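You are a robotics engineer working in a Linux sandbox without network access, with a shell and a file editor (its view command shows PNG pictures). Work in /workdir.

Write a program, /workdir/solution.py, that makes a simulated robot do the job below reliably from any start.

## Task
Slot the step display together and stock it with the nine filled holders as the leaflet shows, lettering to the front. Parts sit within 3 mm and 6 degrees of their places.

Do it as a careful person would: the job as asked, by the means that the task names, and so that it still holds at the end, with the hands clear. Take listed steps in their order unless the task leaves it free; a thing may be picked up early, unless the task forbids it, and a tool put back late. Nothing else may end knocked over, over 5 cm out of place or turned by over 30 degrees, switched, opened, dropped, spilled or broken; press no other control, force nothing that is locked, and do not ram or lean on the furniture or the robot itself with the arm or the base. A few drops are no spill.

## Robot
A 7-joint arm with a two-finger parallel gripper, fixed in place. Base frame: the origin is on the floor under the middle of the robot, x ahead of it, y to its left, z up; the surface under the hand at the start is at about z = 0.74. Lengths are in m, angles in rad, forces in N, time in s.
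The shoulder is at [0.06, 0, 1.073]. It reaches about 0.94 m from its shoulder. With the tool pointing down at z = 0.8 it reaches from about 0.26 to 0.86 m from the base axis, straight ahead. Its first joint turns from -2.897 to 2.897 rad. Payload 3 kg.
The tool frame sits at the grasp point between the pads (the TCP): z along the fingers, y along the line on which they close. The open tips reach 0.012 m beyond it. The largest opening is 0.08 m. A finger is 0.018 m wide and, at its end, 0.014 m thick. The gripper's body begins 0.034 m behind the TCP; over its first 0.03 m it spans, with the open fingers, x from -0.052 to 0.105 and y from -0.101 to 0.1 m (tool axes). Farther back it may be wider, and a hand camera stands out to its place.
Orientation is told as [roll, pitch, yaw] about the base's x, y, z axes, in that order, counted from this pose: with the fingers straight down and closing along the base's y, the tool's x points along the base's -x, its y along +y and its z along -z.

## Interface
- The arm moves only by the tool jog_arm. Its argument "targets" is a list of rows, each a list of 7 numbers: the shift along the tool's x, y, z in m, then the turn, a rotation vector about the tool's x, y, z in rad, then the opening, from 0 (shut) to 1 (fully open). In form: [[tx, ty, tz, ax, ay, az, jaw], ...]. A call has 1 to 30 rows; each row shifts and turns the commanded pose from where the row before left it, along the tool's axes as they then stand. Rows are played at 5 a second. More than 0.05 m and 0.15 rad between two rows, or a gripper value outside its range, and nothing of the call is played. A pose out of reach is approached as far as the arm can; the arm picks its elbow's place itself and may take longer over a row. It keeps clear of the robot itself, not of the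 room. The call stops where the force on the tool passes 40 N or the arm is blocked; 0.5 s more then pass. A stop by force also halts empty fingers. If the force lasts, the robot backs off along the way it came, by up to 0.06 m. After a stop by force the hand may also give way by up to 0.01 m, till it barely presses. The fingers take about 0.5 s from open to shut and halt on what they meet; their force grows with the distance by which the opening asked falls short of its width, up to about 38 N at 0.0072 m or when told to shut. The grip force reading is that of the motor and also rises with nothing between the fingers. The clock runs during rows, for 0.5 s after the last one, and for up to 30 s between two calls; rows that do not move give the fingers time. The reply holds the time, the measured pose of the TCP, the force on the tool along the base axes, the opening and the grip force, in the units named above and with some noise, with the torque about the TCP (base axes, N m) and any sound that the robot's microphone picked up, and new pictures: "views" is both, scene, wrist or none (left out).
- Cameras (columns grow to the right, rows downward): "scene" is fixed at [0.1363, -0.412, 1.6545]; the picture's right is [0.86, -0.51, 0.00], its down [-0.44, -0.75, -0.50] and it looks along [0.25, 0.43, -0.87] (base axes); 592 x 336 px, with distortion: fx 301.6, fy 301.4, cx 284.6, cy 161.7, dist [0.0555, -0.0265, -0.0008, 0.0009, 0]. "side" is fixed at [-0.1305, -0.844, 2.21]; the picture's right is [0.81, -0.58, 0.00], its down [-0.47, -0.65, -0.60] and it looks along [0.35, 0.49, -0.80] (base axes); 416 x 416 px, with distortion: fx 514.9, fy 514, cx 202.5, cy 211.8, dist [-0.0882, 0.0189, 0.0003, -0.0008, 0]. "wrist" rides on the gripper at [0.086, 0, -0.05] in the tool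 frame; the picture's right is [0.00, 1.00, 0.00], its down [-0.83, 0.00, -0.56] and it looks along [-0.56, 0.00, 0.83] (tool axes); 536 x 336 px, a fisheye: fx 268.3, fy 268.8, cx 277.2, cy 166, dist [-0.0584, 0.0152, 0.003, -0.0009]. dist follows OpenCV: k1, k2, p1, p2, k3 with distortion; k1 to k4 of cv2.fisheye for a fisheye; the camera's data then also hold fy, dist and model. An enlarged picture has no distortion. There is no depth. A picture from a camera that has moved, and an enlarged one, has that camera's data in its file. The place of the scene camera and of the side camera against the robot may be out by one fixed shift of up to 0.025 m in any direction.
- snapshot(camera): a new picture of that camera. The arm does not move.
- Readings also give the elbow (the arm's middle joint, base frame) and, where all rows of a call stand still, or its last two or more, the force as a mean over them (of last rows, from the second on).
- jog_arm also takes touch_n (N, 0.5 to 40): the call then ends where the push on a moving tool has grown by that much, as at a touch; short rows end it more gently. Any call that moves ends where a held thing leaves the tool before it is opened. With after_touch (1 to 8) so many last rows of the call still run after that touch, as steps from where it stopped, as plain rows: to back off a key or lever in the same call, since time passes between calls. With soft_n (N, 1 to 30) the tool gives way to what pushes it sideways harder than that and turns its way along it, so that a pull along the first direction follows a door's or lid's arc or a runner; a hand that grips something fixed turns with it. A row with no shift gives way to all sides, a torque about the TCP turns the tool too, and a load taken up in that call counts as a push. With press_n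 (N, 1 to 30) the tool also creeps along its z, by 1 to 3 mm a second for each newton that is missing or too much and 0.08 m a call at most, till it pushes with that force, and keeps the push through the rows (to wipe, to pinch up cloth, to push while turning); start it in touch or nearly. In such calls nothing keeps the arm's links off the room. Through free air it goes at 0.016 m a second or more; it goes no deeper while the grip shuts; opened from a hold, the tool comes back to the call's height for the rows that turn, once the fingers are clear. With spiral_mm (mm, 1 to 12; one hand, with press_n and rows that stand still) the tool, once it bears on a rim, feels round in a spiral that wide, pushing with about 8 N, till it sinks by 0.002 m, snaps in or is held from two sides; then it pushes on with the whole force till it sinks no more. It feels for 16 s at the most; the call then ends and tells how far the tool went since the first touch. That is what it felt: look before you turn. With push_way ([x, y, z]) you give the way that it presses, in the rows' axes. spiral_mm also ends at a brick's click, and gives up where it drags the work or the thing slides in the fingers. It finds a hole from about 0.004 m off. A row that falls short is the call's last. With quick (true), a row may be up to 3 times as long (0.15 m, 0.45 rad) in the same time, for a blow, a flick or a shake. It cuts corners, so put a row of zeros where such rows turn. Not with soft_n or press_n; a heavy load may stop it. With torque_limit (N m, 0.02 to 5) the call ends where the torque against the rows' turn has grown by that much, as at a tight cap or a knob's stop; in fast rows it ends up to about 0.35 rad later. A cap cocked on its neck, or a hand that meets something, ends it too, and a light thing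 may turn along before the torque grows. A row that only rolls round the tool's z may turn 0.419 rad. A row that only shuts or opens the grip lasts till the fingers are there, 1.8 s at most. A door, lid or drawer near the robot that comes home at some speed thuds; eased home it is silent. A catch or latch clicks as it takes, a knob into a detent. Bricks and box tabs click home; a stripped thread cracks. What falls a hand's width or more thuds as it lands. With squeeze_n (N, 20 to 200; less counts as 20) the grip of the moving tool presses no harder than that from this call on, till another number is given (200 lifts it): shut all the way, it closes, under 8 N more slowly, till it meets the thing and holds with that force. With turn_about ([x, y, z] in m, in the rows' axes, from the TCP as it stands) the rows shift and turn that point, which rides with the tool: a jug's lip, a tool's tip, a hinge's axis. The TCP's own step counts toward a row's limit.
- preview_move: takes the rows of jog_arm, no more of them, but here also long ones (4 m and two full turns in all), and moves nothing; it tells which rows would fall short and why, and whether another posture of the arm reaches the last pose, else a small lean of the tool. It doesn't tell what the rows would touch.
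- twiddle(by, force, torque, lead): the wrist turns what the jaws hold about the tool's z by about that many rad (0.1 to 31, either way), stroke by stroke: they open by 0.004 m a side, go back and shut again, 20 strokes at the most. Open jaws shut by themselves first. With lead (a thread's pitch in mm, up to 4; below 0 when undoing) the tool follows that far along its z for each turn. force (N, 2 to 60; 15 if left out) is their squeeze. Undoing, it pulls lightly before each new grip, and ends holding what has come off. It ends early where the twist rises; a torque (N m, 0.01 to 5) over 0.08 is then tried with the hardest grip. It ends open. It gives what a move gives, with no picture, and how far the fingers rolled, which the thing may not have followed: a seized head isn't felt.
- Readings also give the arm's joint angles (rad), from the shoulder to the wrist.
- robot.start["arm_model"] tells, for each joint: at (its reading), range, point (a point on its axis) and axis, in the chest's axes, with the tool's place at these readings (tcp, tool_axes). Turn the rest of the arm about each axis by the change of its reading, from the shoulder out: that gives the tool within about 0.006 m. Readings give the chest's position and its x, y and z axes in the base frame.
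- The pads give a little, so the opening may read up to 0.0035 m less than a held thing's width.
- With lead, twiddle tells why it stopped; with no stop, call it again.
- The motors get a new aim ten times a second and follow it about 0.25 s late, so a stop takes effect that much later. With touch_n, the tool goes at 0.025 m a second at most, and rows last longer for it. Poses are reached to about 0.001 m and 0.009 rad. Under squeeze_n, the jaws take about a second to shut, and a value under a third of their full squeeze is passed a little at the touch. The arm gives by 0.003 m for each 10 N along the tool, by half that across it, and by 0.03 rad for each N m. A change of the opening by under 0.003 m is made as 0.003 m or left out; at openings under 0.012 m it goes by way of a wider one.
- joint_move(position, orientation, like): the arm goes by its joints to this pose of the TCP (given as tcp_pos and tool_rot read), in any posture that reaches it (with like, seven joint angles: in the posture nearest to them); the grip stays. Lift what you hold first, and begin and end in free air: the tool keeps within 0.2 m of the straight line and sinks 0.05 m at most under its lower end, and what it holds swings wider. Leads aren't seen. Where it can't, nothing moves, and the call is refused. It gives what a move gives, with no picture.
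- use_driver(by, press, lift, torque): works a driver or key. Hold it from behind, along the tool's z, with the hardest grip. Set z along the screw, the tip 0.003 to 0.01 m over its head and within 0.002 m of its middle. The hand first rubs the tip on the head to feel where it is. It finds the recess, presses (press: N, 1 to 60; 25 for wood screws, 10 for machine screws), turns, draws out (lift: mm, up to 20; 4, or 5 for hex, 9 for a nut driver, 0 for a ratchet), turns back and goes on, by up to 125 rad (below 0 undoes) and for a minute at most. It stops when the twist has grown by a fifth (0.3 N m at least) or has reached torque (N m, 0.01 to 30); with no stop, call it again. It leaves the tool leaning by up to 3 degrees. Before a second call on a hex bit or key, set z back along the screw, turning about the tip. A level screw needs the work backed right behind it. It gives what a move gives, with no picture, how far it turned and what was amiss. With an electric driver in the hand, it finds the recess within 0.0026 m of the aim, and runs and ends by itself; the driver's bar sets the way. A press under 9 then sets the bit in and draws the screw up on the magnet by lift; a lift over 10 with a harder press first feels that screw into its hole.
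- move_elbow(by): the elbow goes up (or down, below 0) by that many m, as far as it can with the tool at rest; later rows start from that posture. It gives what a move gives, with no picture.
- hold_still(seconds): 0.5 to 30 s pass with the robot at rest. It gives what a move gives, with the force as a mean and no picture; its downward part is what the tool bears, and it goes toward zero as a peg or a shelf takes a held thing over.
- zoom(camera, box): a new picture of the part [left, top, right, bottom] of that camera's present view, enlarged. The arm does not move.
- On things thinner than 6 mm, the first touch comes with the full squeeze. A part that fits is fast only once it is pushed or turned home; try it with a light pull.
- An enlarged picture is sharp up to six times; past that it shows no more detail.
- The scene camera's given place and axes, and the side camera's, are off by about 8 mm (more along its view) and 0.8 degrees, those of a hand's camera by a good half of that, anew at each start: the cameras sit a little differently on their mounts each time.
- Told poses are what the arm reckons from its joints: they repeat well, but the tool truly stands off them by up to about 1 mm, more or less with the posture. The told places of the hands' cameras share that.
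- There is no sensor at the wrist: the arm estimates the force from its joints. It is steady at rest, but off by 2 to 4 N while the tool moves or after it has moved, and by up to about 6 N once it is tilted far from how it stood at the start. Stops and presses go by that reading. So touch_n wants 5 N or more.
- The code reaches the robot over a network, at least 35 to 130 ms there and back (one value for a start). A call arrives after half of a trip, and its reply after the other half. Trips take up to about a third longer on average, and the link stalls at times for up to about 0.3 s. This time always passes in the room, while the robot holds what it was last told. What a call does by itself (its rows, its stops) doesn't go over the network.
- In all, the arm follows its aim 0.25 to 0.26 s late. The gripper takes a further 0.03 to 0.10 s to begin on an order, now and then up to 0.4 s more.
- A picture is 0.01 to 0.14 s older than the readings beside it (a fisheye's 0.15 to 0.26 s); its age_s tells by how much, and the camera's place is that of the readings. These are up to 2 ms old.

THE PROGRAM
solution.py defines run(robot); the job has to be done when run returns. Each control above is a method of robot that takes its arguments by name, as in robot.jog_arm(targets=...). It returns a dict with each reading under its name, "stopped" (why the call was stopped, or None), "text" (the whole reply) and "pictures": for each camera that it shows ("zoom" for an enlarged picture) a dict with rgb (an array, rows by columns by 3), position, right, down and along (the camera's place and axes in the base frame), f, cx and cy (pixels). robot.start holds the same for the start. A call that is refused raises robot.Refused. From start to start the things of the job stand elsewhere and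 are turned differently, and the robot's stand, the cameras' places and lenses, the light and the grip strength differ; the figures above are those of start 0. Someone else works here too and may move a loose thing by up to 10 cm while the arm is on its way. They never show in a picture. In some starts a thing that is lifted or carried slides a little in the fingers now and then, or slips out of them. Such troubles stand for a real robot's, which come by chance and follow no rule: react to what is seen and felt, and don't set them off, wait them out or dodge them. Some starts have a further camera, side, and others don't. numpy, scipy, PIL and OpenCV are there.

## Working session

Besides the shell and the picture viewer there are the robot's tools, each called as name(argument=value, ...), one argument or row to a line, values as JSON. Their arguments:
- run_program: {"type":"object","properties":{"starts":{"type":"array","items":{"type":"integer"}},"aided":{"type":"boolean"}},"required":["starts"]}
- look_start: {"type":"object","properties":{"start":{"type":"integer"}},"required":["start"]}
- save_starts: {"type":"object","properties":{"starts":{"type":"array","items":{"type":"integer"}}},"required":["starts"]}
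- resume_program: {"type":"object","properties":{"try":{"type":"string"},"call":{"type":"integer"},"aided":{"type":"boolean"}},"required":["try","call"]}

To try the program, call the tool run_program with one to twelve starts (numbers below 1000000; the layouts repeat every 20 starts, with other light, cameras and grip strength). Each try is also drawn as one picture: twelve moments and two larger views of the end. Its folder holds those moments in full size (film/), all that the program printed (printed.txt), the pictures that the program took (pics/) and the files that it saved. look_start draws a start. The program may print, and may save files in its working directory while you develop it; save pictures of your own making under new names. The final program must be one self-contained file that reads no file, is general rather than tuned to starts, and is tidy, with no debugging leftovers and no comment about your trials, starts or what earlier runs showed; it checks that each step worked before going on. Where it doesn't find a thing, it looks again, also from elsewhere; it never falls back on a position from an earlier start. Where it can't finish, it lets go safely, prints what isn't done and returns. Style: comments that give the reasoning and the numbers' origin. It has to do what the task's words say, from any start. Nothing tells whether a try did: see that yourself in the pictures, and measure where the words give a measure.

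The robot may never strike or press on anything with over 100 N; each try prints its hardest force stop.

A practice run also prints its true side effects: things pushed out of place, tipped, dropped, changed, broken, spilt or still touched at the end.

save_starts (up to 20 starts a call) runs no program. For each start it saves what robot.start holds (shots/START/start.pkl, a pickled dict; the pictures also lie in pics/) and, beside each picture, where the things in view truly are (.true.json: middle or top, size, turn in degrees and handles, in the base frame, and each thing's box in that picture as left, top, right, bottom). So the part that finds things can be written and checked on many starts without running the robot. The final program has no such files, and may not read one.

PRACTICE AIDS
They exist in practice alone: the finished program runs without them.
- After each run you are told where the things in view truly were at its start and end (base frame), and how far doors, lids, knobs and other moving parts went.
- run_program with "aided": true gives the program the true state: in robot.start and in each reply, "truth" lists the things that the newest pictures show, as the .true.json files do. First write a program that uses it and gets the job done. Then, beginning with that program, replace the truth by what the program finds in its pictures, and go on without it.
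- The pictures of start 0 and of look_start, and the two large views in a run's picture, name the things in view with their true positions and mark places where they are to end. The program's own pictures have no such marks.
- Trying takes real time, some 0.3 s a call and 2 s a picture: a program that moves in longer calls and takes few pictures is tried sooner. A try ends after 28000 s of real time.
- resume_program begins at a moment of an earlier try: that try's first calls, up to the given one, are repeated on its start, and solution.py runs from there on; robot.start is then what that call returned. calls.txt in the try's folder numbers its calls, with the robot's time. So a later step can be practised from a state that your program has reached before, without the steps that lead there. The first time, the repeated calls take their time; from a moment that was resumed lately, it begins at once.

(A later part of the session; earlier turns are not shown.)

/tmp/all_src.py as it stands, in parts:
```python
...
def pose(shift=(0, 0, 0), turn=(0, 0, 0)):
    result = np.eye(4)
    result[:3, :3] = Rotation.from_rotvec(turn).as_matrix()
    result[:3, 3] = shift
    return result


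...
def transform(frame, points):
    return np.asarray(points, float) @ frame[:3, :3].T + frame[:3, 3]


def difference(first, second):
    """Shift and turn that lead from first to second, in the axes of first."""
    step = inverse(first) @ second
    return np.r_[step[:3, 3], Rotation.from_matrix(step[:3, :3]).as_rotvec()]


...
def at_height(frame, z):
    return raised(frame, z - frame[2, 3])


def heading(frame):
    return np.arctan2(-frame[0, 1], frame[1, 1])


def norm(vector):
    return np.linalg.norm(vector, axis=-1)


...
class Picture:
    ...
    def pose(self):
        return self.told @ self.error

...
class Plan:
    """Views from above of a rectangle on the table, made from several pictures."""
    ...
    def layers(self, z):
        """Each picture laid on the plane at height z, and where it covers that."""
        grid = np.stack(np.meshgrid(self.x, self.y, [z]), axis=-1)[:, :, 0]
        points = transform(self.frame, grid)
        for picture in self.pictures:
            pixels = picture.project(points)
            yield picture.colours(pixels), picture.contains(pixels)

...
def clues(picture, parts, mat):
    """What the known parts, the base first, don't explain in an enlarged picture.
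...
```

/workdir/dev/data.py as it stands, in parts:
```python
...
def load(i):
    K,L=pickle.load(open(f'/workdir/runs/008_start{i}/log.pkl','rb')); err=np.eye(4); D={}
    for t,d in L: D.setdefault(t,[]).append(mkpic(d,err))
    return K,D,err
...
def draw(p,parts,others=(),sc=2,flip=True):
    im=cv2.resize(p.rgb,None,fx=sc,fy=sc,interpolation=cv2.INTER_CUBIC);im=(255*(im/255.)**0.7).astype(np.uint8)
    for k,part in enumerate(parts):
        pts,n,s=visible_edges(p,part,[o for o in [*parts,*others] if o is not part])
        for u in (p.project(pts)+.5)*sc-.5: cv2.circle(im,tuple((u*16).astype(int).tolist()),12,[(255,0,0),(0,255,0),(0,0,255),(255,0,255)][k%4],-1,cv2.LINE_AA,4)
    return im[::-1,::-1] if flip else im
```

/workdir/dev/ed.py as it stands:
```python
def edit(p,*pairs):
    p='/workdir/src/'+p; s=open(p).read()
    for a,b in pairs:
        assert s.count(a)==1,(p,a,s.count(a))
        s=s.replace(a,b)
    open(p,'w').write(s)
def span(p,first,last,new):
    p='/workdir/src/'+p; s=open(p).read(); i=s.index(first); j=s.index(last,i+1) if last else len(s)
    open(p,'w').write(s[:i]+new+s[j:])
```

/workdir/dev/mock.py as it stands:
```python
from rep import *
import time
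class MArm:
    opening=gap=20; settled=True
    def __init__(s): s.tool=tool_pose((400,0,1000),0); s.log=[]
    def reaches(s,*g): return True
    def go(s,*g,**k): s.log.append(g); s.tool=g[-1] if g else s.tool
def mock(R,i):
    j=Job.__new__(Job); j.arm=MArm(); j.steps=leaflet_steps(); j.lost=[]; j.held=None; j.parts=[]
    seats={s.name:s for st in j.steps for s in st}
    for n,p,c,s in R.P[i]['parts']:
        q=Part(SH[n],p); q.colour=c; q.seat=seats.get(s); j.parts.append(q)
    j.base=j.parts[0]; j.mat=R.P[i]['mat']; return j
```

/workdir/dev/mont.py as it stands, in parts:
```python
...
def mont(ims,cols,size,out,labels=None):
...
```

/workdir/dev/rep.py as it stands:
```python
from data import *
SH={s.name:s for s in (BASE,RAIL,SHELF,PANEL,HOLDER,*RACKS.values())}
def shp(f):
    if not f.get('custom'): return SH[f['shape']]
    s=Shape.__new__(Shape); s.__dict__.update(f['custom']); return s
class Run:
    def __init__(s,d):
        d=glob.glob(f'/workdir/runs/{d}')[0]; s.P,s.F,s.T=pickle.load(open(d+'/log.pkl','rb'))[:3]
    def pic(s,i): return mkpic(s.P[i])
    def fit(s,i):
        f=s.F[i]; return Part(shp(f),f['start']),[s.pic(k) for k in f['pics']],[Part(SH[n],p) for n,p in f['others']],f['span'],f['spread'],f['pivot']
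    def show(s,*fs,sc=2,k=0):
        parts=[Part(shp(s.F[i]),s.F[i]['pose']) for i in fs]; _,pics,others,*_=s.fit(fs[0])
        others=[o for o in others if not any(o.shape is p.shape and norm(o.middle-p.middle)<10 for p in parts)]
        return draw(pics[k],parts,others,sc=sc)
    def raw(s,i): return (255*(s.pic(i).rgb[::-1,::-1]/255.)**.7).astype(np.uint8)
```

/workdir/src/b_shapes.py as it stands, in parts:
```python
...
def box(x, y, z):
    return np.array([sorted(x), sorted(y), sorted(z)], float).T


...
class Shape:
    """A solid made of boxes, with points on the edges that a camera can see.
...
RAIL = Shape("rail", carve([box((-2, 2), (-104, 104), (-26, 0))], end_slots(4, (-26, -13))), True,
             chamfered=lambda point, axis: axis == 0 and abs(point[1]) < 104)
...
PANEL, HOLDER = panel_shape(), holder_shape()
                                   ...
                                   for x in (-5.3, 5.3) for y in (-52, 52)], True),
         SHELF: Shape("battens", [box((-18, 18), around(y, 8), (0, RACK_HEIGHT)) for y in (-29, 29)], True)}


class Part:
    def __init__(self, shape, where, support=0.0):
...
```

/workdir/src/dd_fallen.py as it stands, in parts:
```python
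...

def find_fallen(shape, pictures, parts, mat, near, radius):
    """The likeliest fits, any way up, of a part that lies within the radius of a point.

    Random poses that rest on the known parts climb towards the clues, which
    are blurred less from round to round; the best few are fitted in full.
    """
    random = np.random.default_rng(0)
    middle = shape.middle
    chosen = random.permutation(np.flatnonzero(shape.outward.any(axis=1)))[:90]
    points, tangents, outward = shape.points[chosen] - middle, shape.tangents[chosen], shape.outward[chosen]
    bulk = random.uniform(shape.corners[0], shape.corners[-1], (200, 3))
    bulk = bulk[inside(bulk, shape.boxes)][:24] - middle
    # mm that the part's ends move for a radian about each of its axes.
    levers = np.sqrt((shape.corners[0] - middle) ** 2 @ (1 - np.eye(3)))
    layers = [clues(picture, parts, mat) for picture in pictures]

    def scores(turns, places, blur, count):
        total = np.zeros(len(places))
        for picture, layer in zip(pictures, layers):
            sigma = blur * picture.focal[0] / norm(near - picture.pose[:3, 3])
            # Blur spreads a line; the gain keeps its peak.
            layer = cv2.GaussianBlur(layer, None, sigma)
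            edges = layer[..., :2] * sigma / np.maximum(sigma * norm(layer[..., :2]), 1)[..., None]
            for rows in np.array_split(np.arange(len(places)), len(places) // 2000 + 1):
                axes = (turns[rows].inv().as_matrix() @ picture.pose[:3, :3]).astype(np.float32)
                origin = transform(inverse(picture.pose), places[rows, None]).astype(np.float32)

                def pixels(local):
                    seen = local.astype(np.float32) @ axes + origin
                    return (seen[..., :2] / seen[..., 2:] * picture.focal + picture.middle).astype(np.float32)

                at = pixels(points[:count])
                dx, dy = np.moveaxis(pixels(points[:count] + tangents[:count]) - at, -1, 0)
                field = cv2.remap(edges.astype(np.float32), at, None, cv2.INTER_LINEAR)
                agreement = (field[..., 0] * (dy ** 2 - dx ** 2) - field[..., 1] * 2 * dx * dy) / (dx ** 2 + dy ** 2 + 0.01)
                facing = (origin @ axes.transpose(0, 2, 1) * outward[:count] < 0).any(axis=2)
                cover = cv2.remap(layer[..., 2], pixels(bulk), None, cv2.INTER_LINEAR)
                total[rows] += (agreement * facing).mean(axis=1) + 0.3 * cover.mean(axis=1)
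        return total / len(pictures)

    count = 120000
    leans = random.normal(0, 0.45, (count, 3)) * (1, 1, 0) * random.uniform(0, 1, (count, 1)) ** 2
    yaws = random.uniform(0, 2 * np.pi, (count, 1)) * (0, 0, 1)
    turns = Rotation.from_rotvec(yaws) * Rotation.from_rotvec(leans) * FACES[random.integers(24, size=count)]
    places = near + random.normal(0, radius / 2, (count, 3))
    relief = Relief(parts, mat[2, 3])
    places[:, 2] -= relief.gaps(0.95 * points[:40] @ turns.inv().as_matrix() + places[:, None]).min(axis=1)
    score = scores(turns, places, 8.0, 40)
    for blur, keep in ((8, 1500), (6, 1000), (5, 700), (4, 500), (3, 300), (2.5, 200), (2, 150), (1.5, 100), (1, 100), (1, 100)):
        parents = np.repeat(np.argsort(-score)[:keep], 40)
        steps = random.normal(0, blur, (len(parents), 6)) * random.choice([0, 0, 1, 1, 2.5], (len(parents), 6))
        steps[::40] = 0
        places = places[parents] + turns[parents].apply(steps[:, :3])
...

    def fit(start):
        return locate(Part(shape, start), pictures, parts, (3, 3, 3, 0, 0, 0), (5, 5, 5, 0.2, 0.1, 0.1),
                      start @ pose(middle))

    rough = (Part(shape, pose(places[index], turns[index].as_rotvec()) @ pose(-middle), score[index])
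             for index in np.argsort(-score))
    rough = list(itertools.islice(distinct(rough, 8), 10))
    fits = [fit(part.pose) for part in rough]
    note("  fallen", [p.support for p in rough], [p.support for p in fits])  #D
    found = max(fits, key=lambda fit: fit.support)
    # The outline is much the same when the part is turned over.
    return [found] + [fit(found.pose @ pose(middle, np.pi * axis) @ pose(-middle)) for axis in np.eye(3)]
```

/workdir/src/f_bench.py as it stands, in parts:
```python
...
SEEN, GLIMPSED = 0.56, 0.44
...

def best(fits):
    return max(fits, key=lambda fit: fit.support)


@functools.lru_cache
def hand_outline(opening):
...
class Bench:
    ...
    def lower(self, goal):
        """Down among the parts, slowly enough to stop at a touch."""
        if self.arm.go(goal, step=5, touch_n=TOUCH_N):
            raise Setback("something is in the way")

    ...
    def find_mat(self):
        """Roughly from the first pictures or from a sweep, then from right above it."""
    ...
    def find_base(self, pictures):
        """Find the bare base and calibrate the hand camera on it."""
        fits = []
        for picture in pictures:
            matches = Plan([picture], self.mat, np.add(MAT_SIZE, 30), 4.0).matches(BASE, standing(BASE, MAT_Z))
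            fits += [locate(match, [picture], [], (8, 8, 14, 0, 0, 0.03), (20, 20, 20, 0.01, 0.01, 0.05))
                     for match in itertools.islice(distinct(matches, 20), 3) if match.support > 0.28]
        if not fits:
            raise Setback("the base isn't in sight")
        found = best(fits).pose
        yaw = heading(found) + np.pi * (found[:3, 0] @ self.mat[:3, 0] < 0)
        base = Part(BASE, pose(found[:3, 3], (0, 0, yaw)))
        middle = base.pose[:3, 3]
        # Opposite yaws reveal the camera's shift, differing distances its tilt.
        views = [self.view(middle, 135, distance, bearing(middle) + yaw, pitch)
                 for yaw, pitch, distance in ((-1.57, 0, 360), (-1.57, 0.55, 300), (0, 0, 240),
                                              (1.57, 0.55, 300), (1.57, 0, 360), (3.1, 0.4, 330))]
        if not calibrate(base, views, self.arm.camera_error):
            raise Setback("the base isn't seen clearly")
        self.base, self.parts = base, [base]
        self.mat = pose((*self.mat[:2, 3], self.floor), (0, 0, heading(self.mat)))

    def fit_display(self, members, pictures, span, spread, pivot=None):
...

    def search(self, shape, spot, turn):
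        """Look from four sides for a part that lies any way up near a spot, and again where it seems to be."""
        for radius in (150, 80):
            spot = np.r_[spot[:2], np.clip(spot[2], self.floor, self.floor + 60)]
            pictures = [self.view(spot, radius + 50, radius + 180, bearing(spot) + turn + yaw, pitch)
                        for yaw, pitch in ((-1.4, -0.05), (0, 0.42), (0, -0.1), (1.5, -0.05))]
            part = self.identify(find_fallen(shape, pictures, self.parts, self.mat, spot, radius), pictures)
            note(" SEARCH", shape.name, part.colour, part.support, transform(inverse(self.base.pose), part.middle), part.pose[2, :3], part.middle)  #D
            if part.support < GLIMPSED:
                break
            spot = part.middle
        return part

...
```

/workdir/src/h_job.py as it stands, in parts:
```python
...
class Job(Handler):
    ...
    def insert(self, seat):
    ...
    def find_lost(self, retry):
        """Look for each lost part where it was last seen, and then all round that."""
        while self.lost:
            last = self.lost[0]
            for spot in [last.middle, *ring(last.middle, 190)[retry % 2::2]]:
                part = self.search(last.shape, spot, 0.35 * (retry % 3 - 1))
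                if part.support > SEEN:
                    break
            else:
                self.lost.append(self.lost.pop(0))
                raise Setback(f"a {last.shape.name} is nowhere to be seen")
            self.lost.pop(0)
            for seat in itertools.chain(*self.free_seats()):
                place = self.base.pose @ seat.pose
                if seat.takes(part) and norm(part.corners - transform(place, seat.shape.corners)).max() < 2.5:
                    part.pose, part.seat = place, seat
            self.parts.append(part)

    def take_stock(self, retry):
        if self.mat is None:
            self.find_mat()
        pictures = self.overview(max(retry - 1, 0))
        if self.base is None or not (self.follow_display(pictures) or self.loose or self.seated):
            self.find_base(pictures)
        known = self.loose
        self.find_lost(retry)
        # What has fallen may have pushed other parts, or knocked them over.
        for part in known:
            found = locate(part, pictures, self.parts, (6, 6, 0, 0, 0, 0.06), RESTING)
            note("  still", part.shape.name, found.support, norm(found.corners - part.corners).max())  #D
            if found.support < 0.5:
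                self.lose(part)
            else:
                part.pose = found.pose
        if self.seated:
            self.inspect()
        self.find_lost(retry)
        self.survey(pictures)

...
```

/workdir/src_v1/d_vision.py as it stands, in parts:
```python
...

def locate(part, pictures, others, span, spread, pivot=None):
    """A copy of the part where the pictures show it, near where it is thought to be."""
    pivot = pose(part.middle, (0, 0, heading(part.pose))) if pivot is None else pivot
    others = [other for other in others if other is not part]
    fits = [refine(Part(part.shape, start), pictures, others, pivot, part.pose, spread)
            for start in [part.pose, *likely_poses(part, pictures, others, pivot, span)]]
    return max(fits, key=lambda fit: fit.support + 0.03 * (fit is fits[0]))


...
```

View /tmp/m.png

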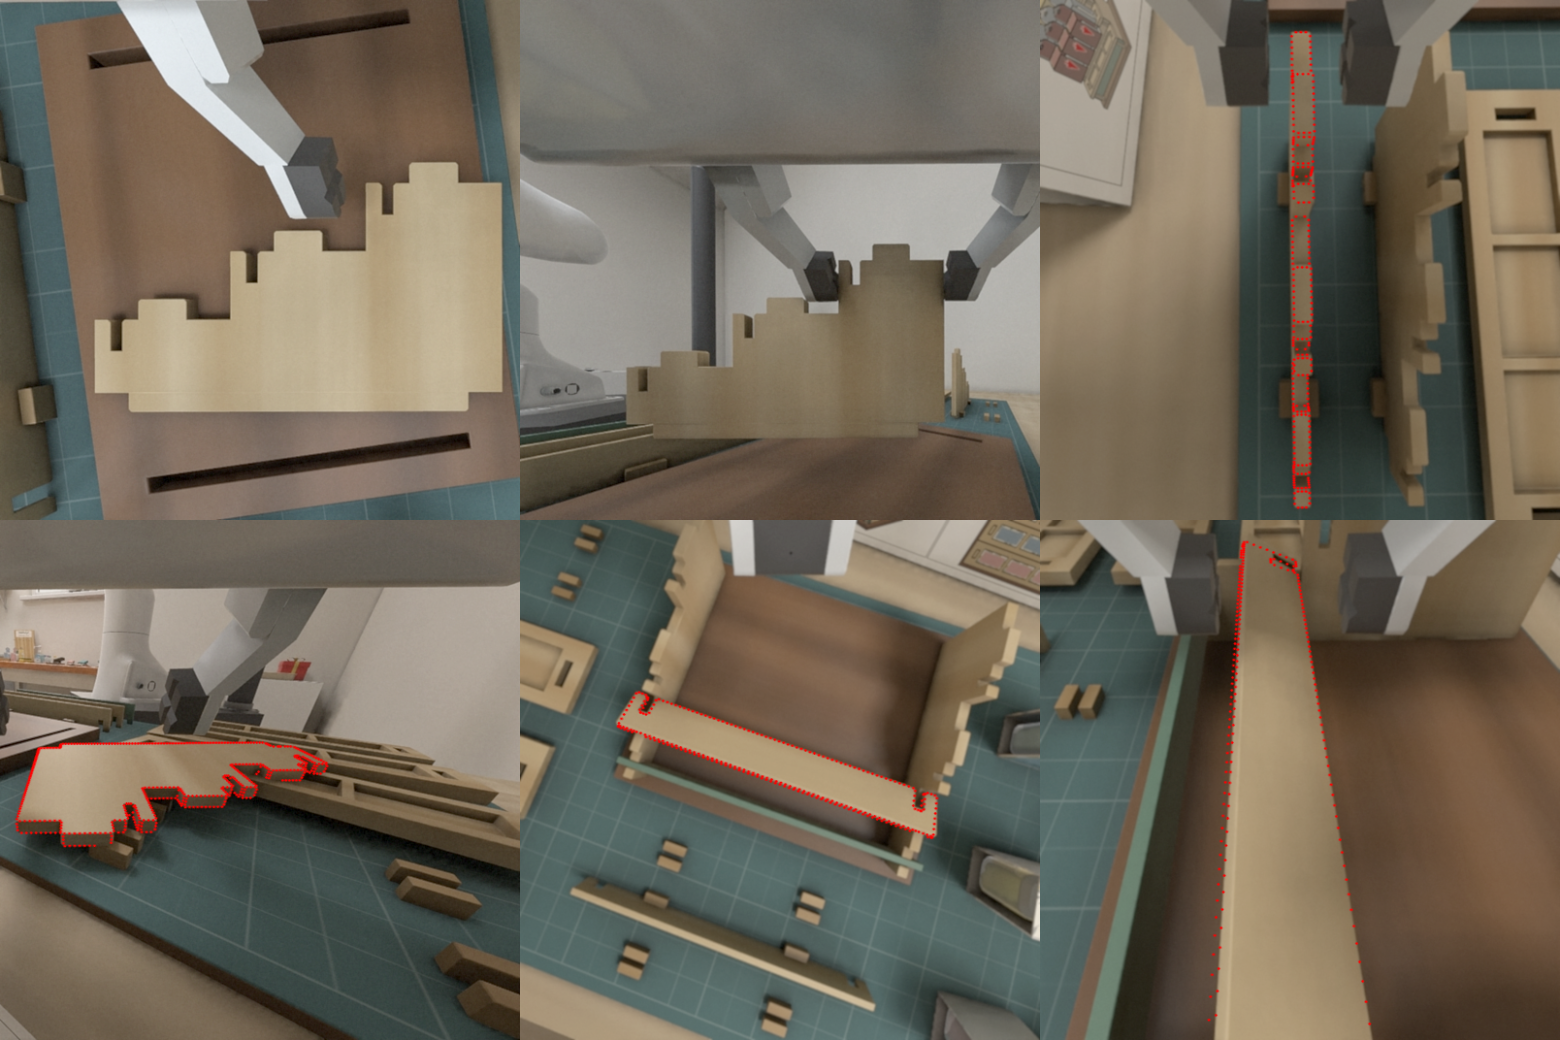

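```bash
cd /workdir && cat > /tmp/t2.py <<'EOF'
from rep import *
for run,k in (('020_start1',33),('020_start10',40),('020_start10',67),('020_start1',52)):
    R=Run(run); print(run,[[(t['centre'][2],t['tilt']) for t in ts if 'panel' in t['name']] for n,ts in R.T if n==k][1:])
EOF
dev/py /tmp/t2.py; sed -n '118,124p' runs/020_start1/calls.txt | xargs; grep -h "TRUE" runs/020_start7/log.txt | sed -n 5,8p;  sed -n '/p131 f378 == RES/,/SETBACK/p' runs/020_start7/log.txt | grep -v "preview\|every"| cut -c1-120; grep -h '"name"' shots/0/pics/*scene*.true.json | sort | uniq -c | head; python3 -c "
import json,glob
for s in (0,1,3):
  f=glob.glob(f'shots/{s}/pics/*scene*.true.json')[0]; d=json.load(open(f)); d=d if isinstance(d,list) else d.get('things',d)
  print({t['name'] for t in d})"
```

```text
020_start1 [[(0.797, 0), (0.809, 0)], [(0.797, 0), (0.761, 90)], [(0.797, 0), (0.761, 90)], [(0.797, 0), (0.761, 90)], [(0.797, 0), (0.761, 90)], [(0.797, 0), (0.761, 90)], [(0.797, 0), (0.761, 90)], [(0.797, 0), (0.761, 90)]]
020_start10 [[(0.798, 1), (0.801, 0)], [(0.797, 3), (0.801, 0)], [(0.761, 90), (0.801, 0)], [(0.761, 90), (0.801, 0)], [(0.761, 90), (0.801, 0)], [(0.761, 90), (0.801, 0)], [(0.761, 90), (0.801, 0)], [(0.761, 90), (0.801, 0)]]
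020_start10 [[(0.809, 0), (0.801, 0)], [(0.809, 0), (0.801, 0)], [(0.77, 84), (0.801, 0)], [(0.77, 84), (0.801, 0)], [(0.77, 84), (0.801, 0)], [(0.77, 84), (0.801, 0)], [(0.77, 84), (0.801, 0)], [(0.77, 84), (0.801, 0)]]
020_start1 [[(0.797, 0), (0.797, 0)], [(0.797, 0), (0.797, 0)], [(0.797, 0), (0.797, 0)], [(0.797, 0), (0.797, 0)], [(0.797, 0), (0.797, 0)], [(0.797, 0), (0.797, 0)], [(0.797, 0), (0.797, 0)], [(0.797, 0), (0.797, 0)]]
118 278.4 s zoom 119 286.2 s jog_arm 120 287.8 s jog_arm 121 288.8 s jog_arm 122 289.9 s jog_arm 123 291.3 s jog_arm 124 296.0 s jog_arm
c301 p85 f277  TRUE [[name board [0.06 0.64 1.12] 0]]
c414 p112 f334  TRUE [[notched rail [0.42 1.23 3.63] 60]]
c469 p129 f363  TRUE [[notched rail [0.39 1.38 2.83] 60]]
c535 p148 f406  TRUE [[notched rail [72.35 -86.24 211.30] 6]]
c477 p131 f378 == RESCUE rail 26 True 0.15 0.15 [8.30 0.02 -9.87] [55.10 240.38 1.00] [0.00 0.00 1.00]
c481 p132 f379  pick 0.57 [-0.31 1.12 0.29 -1.12 0.56 -0.85]
c481 p132 f379    align [0.39 0.80 10.08 -1.30 -0.95 -1.35]
c482 p132 f379    align [-0.28 0.09 -0.13 -1.30 -0.95 -1.35]
c483 p132 f379  down [0.03 0.03 0.52 -1.30 -0.95 -1.35] [1.10 0.80 0.40]
c484 p132 f379  shut 3.50 35.80 [1.10 -0.30 0.80]
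c484 p132 f379 !! SETBACK the fingers have missed the rail
      1 {"time_s": 0.0, "things": [{"name": "stepped side panel", "centre": [0.577, 0.296, 0.797], "size": [0.006, 0.168, 0.103], "yaw": -180.0, "tilt": 0, "foot_top_z": [0.746, 0.848], "box": [273, 74, 297, 109]}, {"name": "stepped side panel", "centre": [0.622, 0.296, 0.797], "size": [0.006, 0.168, 0.103], "yaw": -180.0, "tilt": 0, "foot_top_z": [0.746, 0.848], "box": [282, 70, 308, 103]}, {"name": "name board", "centre": [0.342, 0.034, 0.759], "size": [0.208, 0.004, 0.026], "yaw": -90.0, "tilt": 0, "foot_top_z": [0.746, 0.772], "box": [250, 146, 281, 197]}, {"name": "pocket shelf", "centre": [0.35, 0.302, 0.758], "size": [0.212, 0.054, 0.009], "yaw": -90.0, "tilt": 0, "foot_top_z": [0.754, 0.763], "box": [213, 93, 251, 139]}, {"name": "filled gift holder", "centre": [0.477, -0.228, 0.804], "size": [0.051, 0.034, 0.116], "yaw": -92.0, "tilt": 0, "foot_top_z": [0.746, 0.862], "box": [335, 194, 360, 225]}, {"name": "filled gift holder", "centre": [0.377, -0.146, 0.804], "size": [0.051, 0.034, 0.116], "yaw": -85.0, "tilt": 0, "foot_top_z": [0.746, 0.862], "box": [294, 188, 315, 219]}, {"name": "filled gift holder", "centre": [0.577, -0.31, 0.804], "size": [0.051, 0.034, 0.116], "yaw": -78.0, "tilt": 0, "foot_top_z": [0.746, 0.862], "box": [376, 200, 407, 231]}, {"name": "notched rail", "centre": [0.378, 0.034, 0.759], "size": [0.208, 0.004, 0.026], "yaw": -90.0, "tilt": 0, "foot_top_z": [0.746, 0.772], "box": [259, 142, 290, 192]}, {"name": "pocket shelf", "centre": [0.43, 0.302, 0.758], "size": [0.212, 0.054, 0.009], "yaw": -90.0, "tilt": 0, "foot_top_z": [0.754, 0.763], "box": [231, 86, 270, 130]}, {"name": "filled gift holder", "centre": [0.377, -0.31, 0.804], "size": [0.051, 0.034, 0.116], "yaw": -96.0, "tilt":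 0, "foot_top_z": [0.746, 0.862], "box": [324, 236, 349, 266]}, {"name": "filled gift holder", "centre": [0.574, -0.163, 0.804], "size": [0.051, 0.034, 0.116], "yaw": 3.0, "tilt": 0, "foot_top_z": [0.746, 0.862], "box": [346, 163, 370, 193]}, {"name": "filled gift holder", "centre": [0.37, -0.235, 0.804], "size": [0.051, 0.034, 0.116], "yaw": 178.0, "tilt": 0, "foot_top_z": [0.746, 0.862], "box": [306, 218, 331, 244]}, {"name": "notched rail", "centre": [0.414, 0.034, 0.759], "size": [0.208, 0.004, 0.026], "yaw": -90.0, "tilt": 0, "foot_top_z": [0.746, 0.772], "box": [267, 137, 300, 186]}, {"name": "pocket shelf", "centre": [0.51, 0.302, 0.758], "size": [0.212, 0.054, 0.009], "yaw": -90.0, "tilt": 0, "foot_top_z": [0.754, 0.763], "box": [250, 78, 289, 121]}, {"name": "filled gift holder", "centre": [0.477, -0.31, 0.804], "size": [0.051, 0.034, 0.116], "yaw": -100.0, "tilt": 0, "foot_top_z": [0.746, 0.862], "box": [351, 217, 378, 249]}, {"name": "filled gift holder", "centre": [0.577, -0.228, 0.804], "size": [0.051, 0.034, 0.116], "yaw": -93.0, "tilt": 0, "foot_top_z": [0.746, 0.862], "box": [360, 178, 387, 209]}]}
{'pocket shelf', 'filled gift holder', 'stepped side panel', 'name board', 'notched rail'}
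{'pocket shelf', 'filled gift holder', 'stepped side panel', 'name board', 'notched rail'}
{'pocket shelf', 'filled gift holder', 'stepped side panel', 'name board', 'notched rail'}
```

View /workdir/runs/020_start2/film.png

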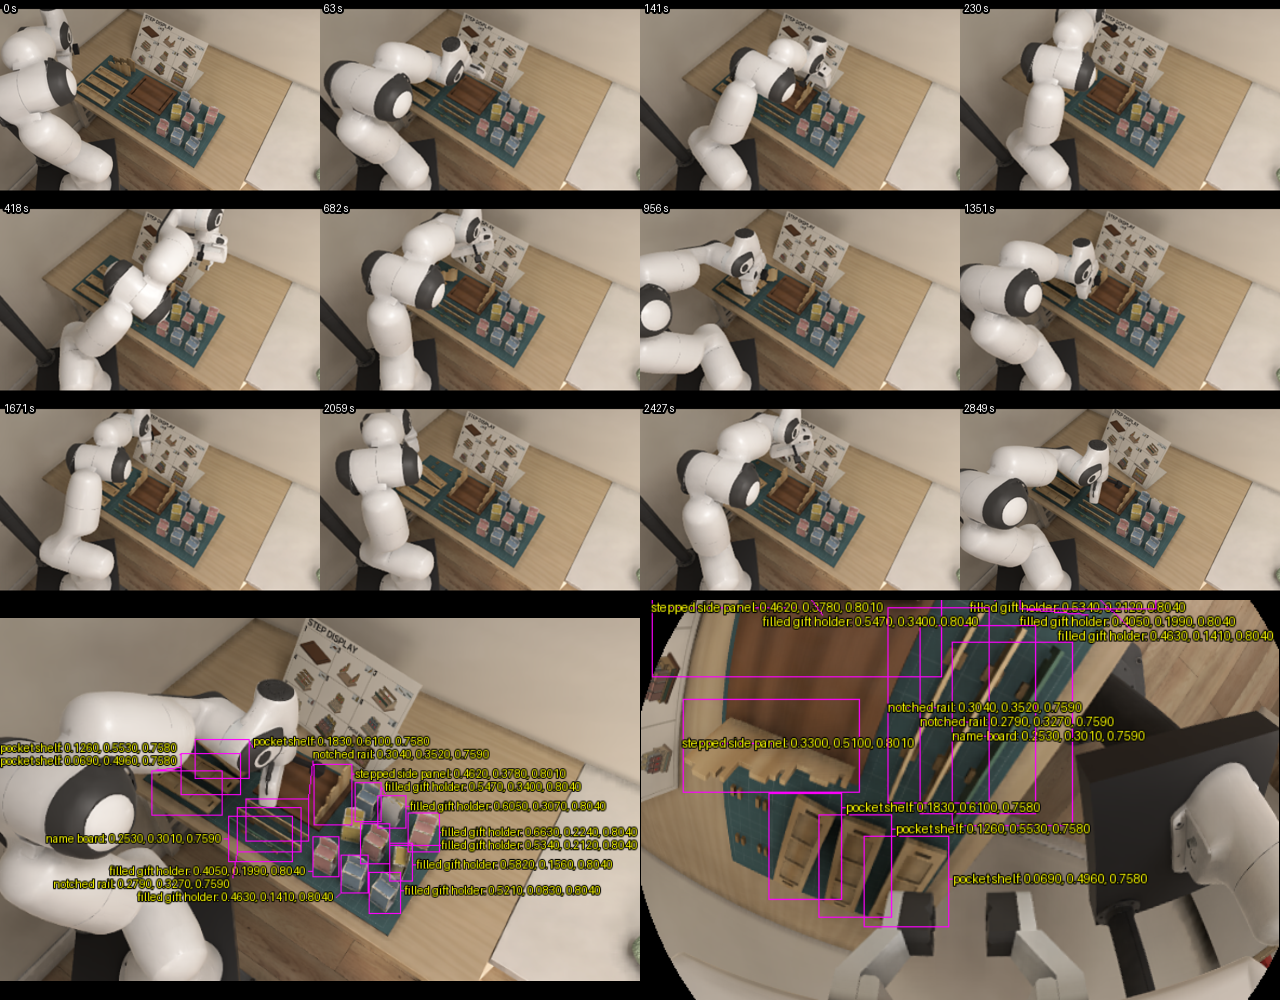

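```bash
cd /workdir && cat > /tmp/t3.py <<'EOF'
from rep import *
ims=[]
for d in sorted(glob.glob('/workdir/runs/017_*'))[:9]+sorted(glob.glob('/workdir/runs/020_*'))[1:3]+['/workdir/runs/020_start7']:
    R=Run(d.split('/')[-1]); mat=R.P[15]['mat']; base=R.P[15]['parts'][0][1]
    print(d[-6:],difference(mat,base)[[0,1,5]].round(2),end='; ')
    p=R.pic(1); p.error=R.P[15]['error']
    pl=Plan([p],mat@pose((190,0,0)),(300,900),2.0); im=next(pl.layers(740))[0]
    im=(255*(im/255)**.7).astype(np.uint8).transpose(1,0,2)[::-1,::-1].copy()
    for y in range(-400,401,100): cv2.line(im,(225+y//2,70),(225+y//2,92),(255,0,0),1)
    cv2.line(im,(0,81),(450,81),(255,0,0),1); ims.append(im)
ims=np.array(ims); cv2.imwrite('/tmp/m.png',np.vstack([np.hstack(ims[i:i+3]) for i in range(0,12,3)])[...,::-1])
EOF
dev/py /tmp/t3.py
```

```text
t10819 [53.36  2.63  0.  ]; t11920 [ 63.98 -12.87  -0.  ]; rt2001 [50.62 -2.04 -0.  ]; rt3102 [53.29 -0.13  0.  ]; rt4204 [55.76  3.79 -0.  ]; rt5309 [49.19  9.63  0.  ]; rt6412 [54.65 -1.13  0.  ]; rt7514 [46.17  2.45 -0.  ]; rt8615 [47.9   5.83 -0.02]; tart10 [49.14 -3.61 -0.  ]; tart13 [49.62 -6.64  0.  ]; start7 [58.97  3.61  0.  ]; 
```

View /tmp/m.png

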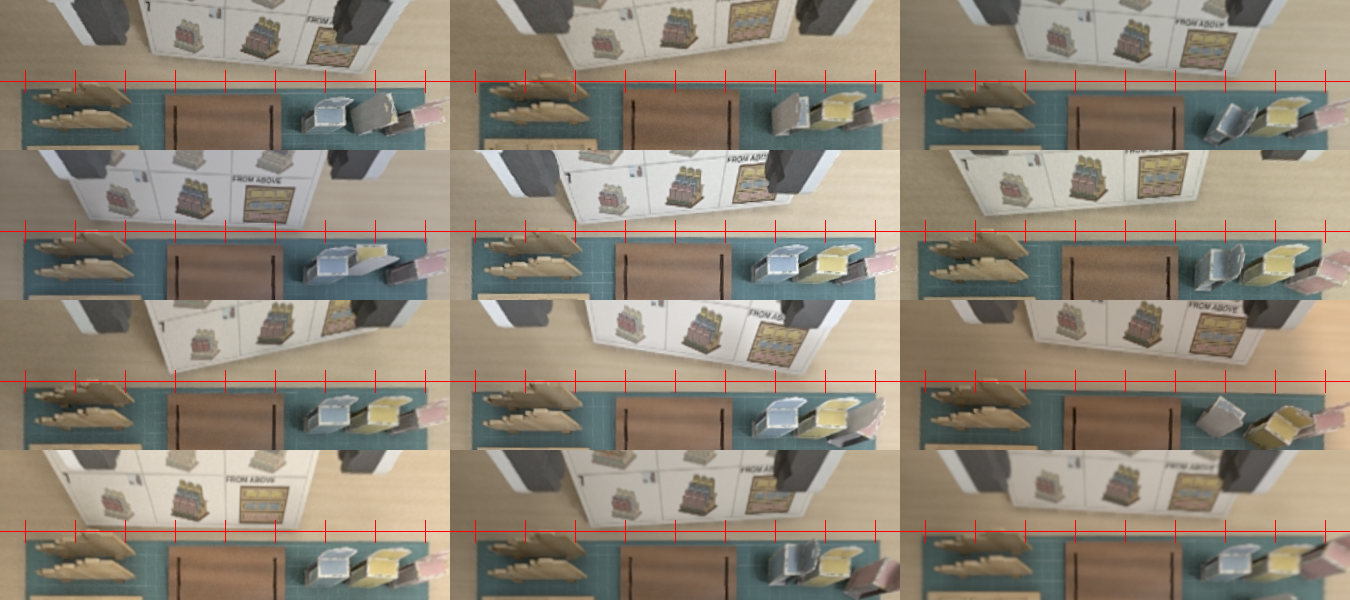

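```bash
cd /workdir && python3 - <<'EOF'
import sys; sys.path.insert(0,'dev')
from ed import *
edit('b_shapes.py',('''for y in (-29, 29)], True)}
''','''for y in (-29, 29)], True)}
# In the mat's frame: the leaflet leans back by 30 degrees somewhere behind the mat.
LEAFLET = Shape("leaflet", [box((178 + z / 2, 400), (-280, 280), (z, z + 20)) for z in range(0, 260, 20)], False)
'''))
edit('dd_fallen.py',
('''def find_fallen(shape, pictures, parts, mat, near, radius):
    """The likeliest fits, any way up, of a part that lies within the radius of a point.
''','''def find_fallen(lost, pictures, parts, mat, near, radius):
    """The likeliest fits, any way up, of a lost part that lies within the radius of a point.
'''),
("    middle = shape.middle\n","    shape, middle = lost.shape, lost.shape.middle\n"),
("        total = np.zeros(len(places))\n","""        lowest = (turns.as_matrix()[:, 2] @ points.T).min(axis=1) + places[:, 2]
        total = 0.1 * np.minimum(lowest - mat[2, 3] + blur, 0)      # nothing sinks into the mat
"""),
("""    yaws = random.uniform(0, 2 * np.pi, (count, 1)) * (0, 0, 1)
""","""    # Half of the poses are square to how the part was last seen, and half are close by.
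    yaws = (heading(lost.pose) + random.normal(0, random.choice([0.08, 3], (count, 1)))) * (0, 0, 1)
"""),
("near + random.normal(0, radius / 2, (count, 3))","near + random.normal(0, radius, (count, 3)) * random.choice([0.15, 0.5], (count, 1))"),
("""        return locate(Part(shape, start), pictures, parts, (3, 3, 3, 0, 0, 0), (5, 5, 5, 0.2, 0.1, 0.1),
                      start @ pose(middle))
""","""        part = locate(Part(shape, start), pictures, parts, (3, 3, 3, 0, 0, 0), (5, 5, 5, *(5 / levers)),
                      start @ pose(middle))
        # The mat's own edges look much like those of a part on the table, 6 lower.
        part.support -= 0.03 * max(mat[2, 3] - 2.5 - transform(part.pose, shape.outline)[:, 2].min(), 0)
        return part
"""),
("""    fits = [fit(part.pose) for part in rough]
""","""    fits = [fit(part.pose) for part in [lost, *rough]]
"""),
("""    found = max(fits, key=lambda fit: fit.support)
""","""    found = best(fits)
    # A thin part's fit easily takes one of its edges for the next.
    for step in random.normal(0, 1.5, (12, 6)) * (1, 1, 1, *(levers < 60)):
        found = best([found, fit(found.pose @ pose(middle + step[:3], step[3:] / levers) @ pose(-middle))])
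"""))
edit('f_bench.py',('''def best(fits):
    return max(fits, key=lambda fit: fit.support)


''',''),
("""        self.base, self.parts = base, [base]
        self.mat = pose((*self.mat[:2, 3], self.floor), (0, 0, heading(self.mat)))
""","""        self.base, mat = base, find_mat(pictures)
        self.mat = at_height(self.mat if mat is None else mat, self.floor)
        self.parts = [base, Part(LEAFLET, self.mat)]
"""),
("def search(self, shape, spot, turn):","def search(self, part, spot, turn):"),
("find_fallen(shape, pictures","find_fallen(part, pictures"),
('note(" SEARCH", shape.name,','note(" SEARCH", part.shape.name,'))
edit('d_vision.py',("def locate(part,",'''def best(fits):
    return max(fits, key=lambda fit: fit.support)


def locate(part,'''))
edit('h_job.py',("self.search(last.shape,","self.search(last,"),
("if found.support < 0.5:","if found.support < (0.33 if part.shape is RAIL else GLIMPSED):"))
EOF
sed -i 's/RACKS.values())}/RACKS.values(),LEAFLET)}/' dev/rep.py
cat > /tmp/t4.py <<'EOF'
from mock import *
import builtins
note=lambda *a:None
for d in ('017_start11920','017_start7514','017_start8615','020_start7'):
    R=Run(d); ps=[R.pic(i) for i in range(2,8)]
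    for p in ps: p.error=R.P[15]['error']
    print(difference(find_mat(ps),R.P[15]['parts'][0][1])[[0,1,5]],end=' ')
print()
def redo(d,pend,shape,radius,lastpose,names):
    R=Run(d); j=mock(R,pend); j.parts.insert(1,Part(LEAFLET,j.mat)); ps=[R.pic(i) for i in range(pend-3,pend+1)]
    last=Part(shape,R.F[lastpose]['pose']); t=time.time()
    f=best(find_fallen(last,ps,j.parts,j.mat,last.middle,radius))
    ts=[ts for n,ts in R.T if n<=pend][-1]
    tr=min((t for t in ts if any(n in t['name'] for n in names)),key=lambda t:norm(1000*np.array(t['centre'])-f.middle))
    print(d,round(f.support,2),1000*np.array(tr['centre'])-f.middle,tr['tilt'],round(np.degrees(f.tilt)),round(time.time()-t))
redo('020_start7',24,PANEL,150,78,['panel'])
redo('020_start1',76,RAIL,150,217,['board'])
redo('020_start7',112,RAIL,80,334,['rail'])
redo('020_start7',129,RAIL,80,363,['rail'])
EOF
dev/py /tmp/t4.py
```

```text
mat [328. 784.] 0.55
[55.98 -8.87 -0.  ] mat [333.75 791.96] 0.58
[49.   -0.38 -0.  ] mat [333.75 791.96] 0.4
[51.56 -0.38  0.  ] mat [328.1 786.3] 0.49
[50.49  0.78  0.  ] 
  fallen [0.41 0.4  0.4  0.39 0.39 0.39 0.39 0.39 0.38 0.38] [0.66 0.2  0.11 0.   0.21 0.26 0.1  0.28 0.26 0.21 0.15]
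020_start7 0.66 [-0.53  0.39  1.52] 0 0 21
  fallen [0.24 0.24 0.24 0.24 0.24 0.24 0.24 0.24 0.24 0.24] [0.44 0.41 0.44 0.41 0.44 0.44 0.39 0.4  0.4  0.45 0.45]
020_start1 0.46 [-26.16  77.58  10.86] 0 17 18
  fallen [0.64 0.64 0.58] [0.61 0.73 0.61 0.61]
020_start7 0.74 [-0.1   0.68  1.63] 60 59 13
  fallen [0.68 0.66] [0.64 0.64 0.65]
020_start7 0.73 [-0.12  0.8   0.97] 60 59 13
```

```bash
cd /workdir && cat > /tmp/t4.py <<'EOF'
from mock import *
R=Run('020_start1'); j=mock(R,76); j.parts.insert(1,Part(LEAFLET,j.mat)); ps=[R.pic(i) for i in range(73,77)]
true=Part(RAIL,best([Part(RAIL,R.F[i]['pose'],R.F[i]['support']) for i in range(258,271)]).pose)
ims=[draw(p,[true],j.parts,sc=1,flip=False) for p in ps]
for p in ps:
    c=clues(p,j.parts,j.mat); ims.append(np.dstack([np.clip(norm(c[...,:2])*255,0,255),c[...,2]*80+80,0*c[...,2]]).astype(np.uint8))
mont(ims,4,400,'/tmp/m.png')
EOF
dev/py /tmp/t4.py
```

```text
(no output)
```

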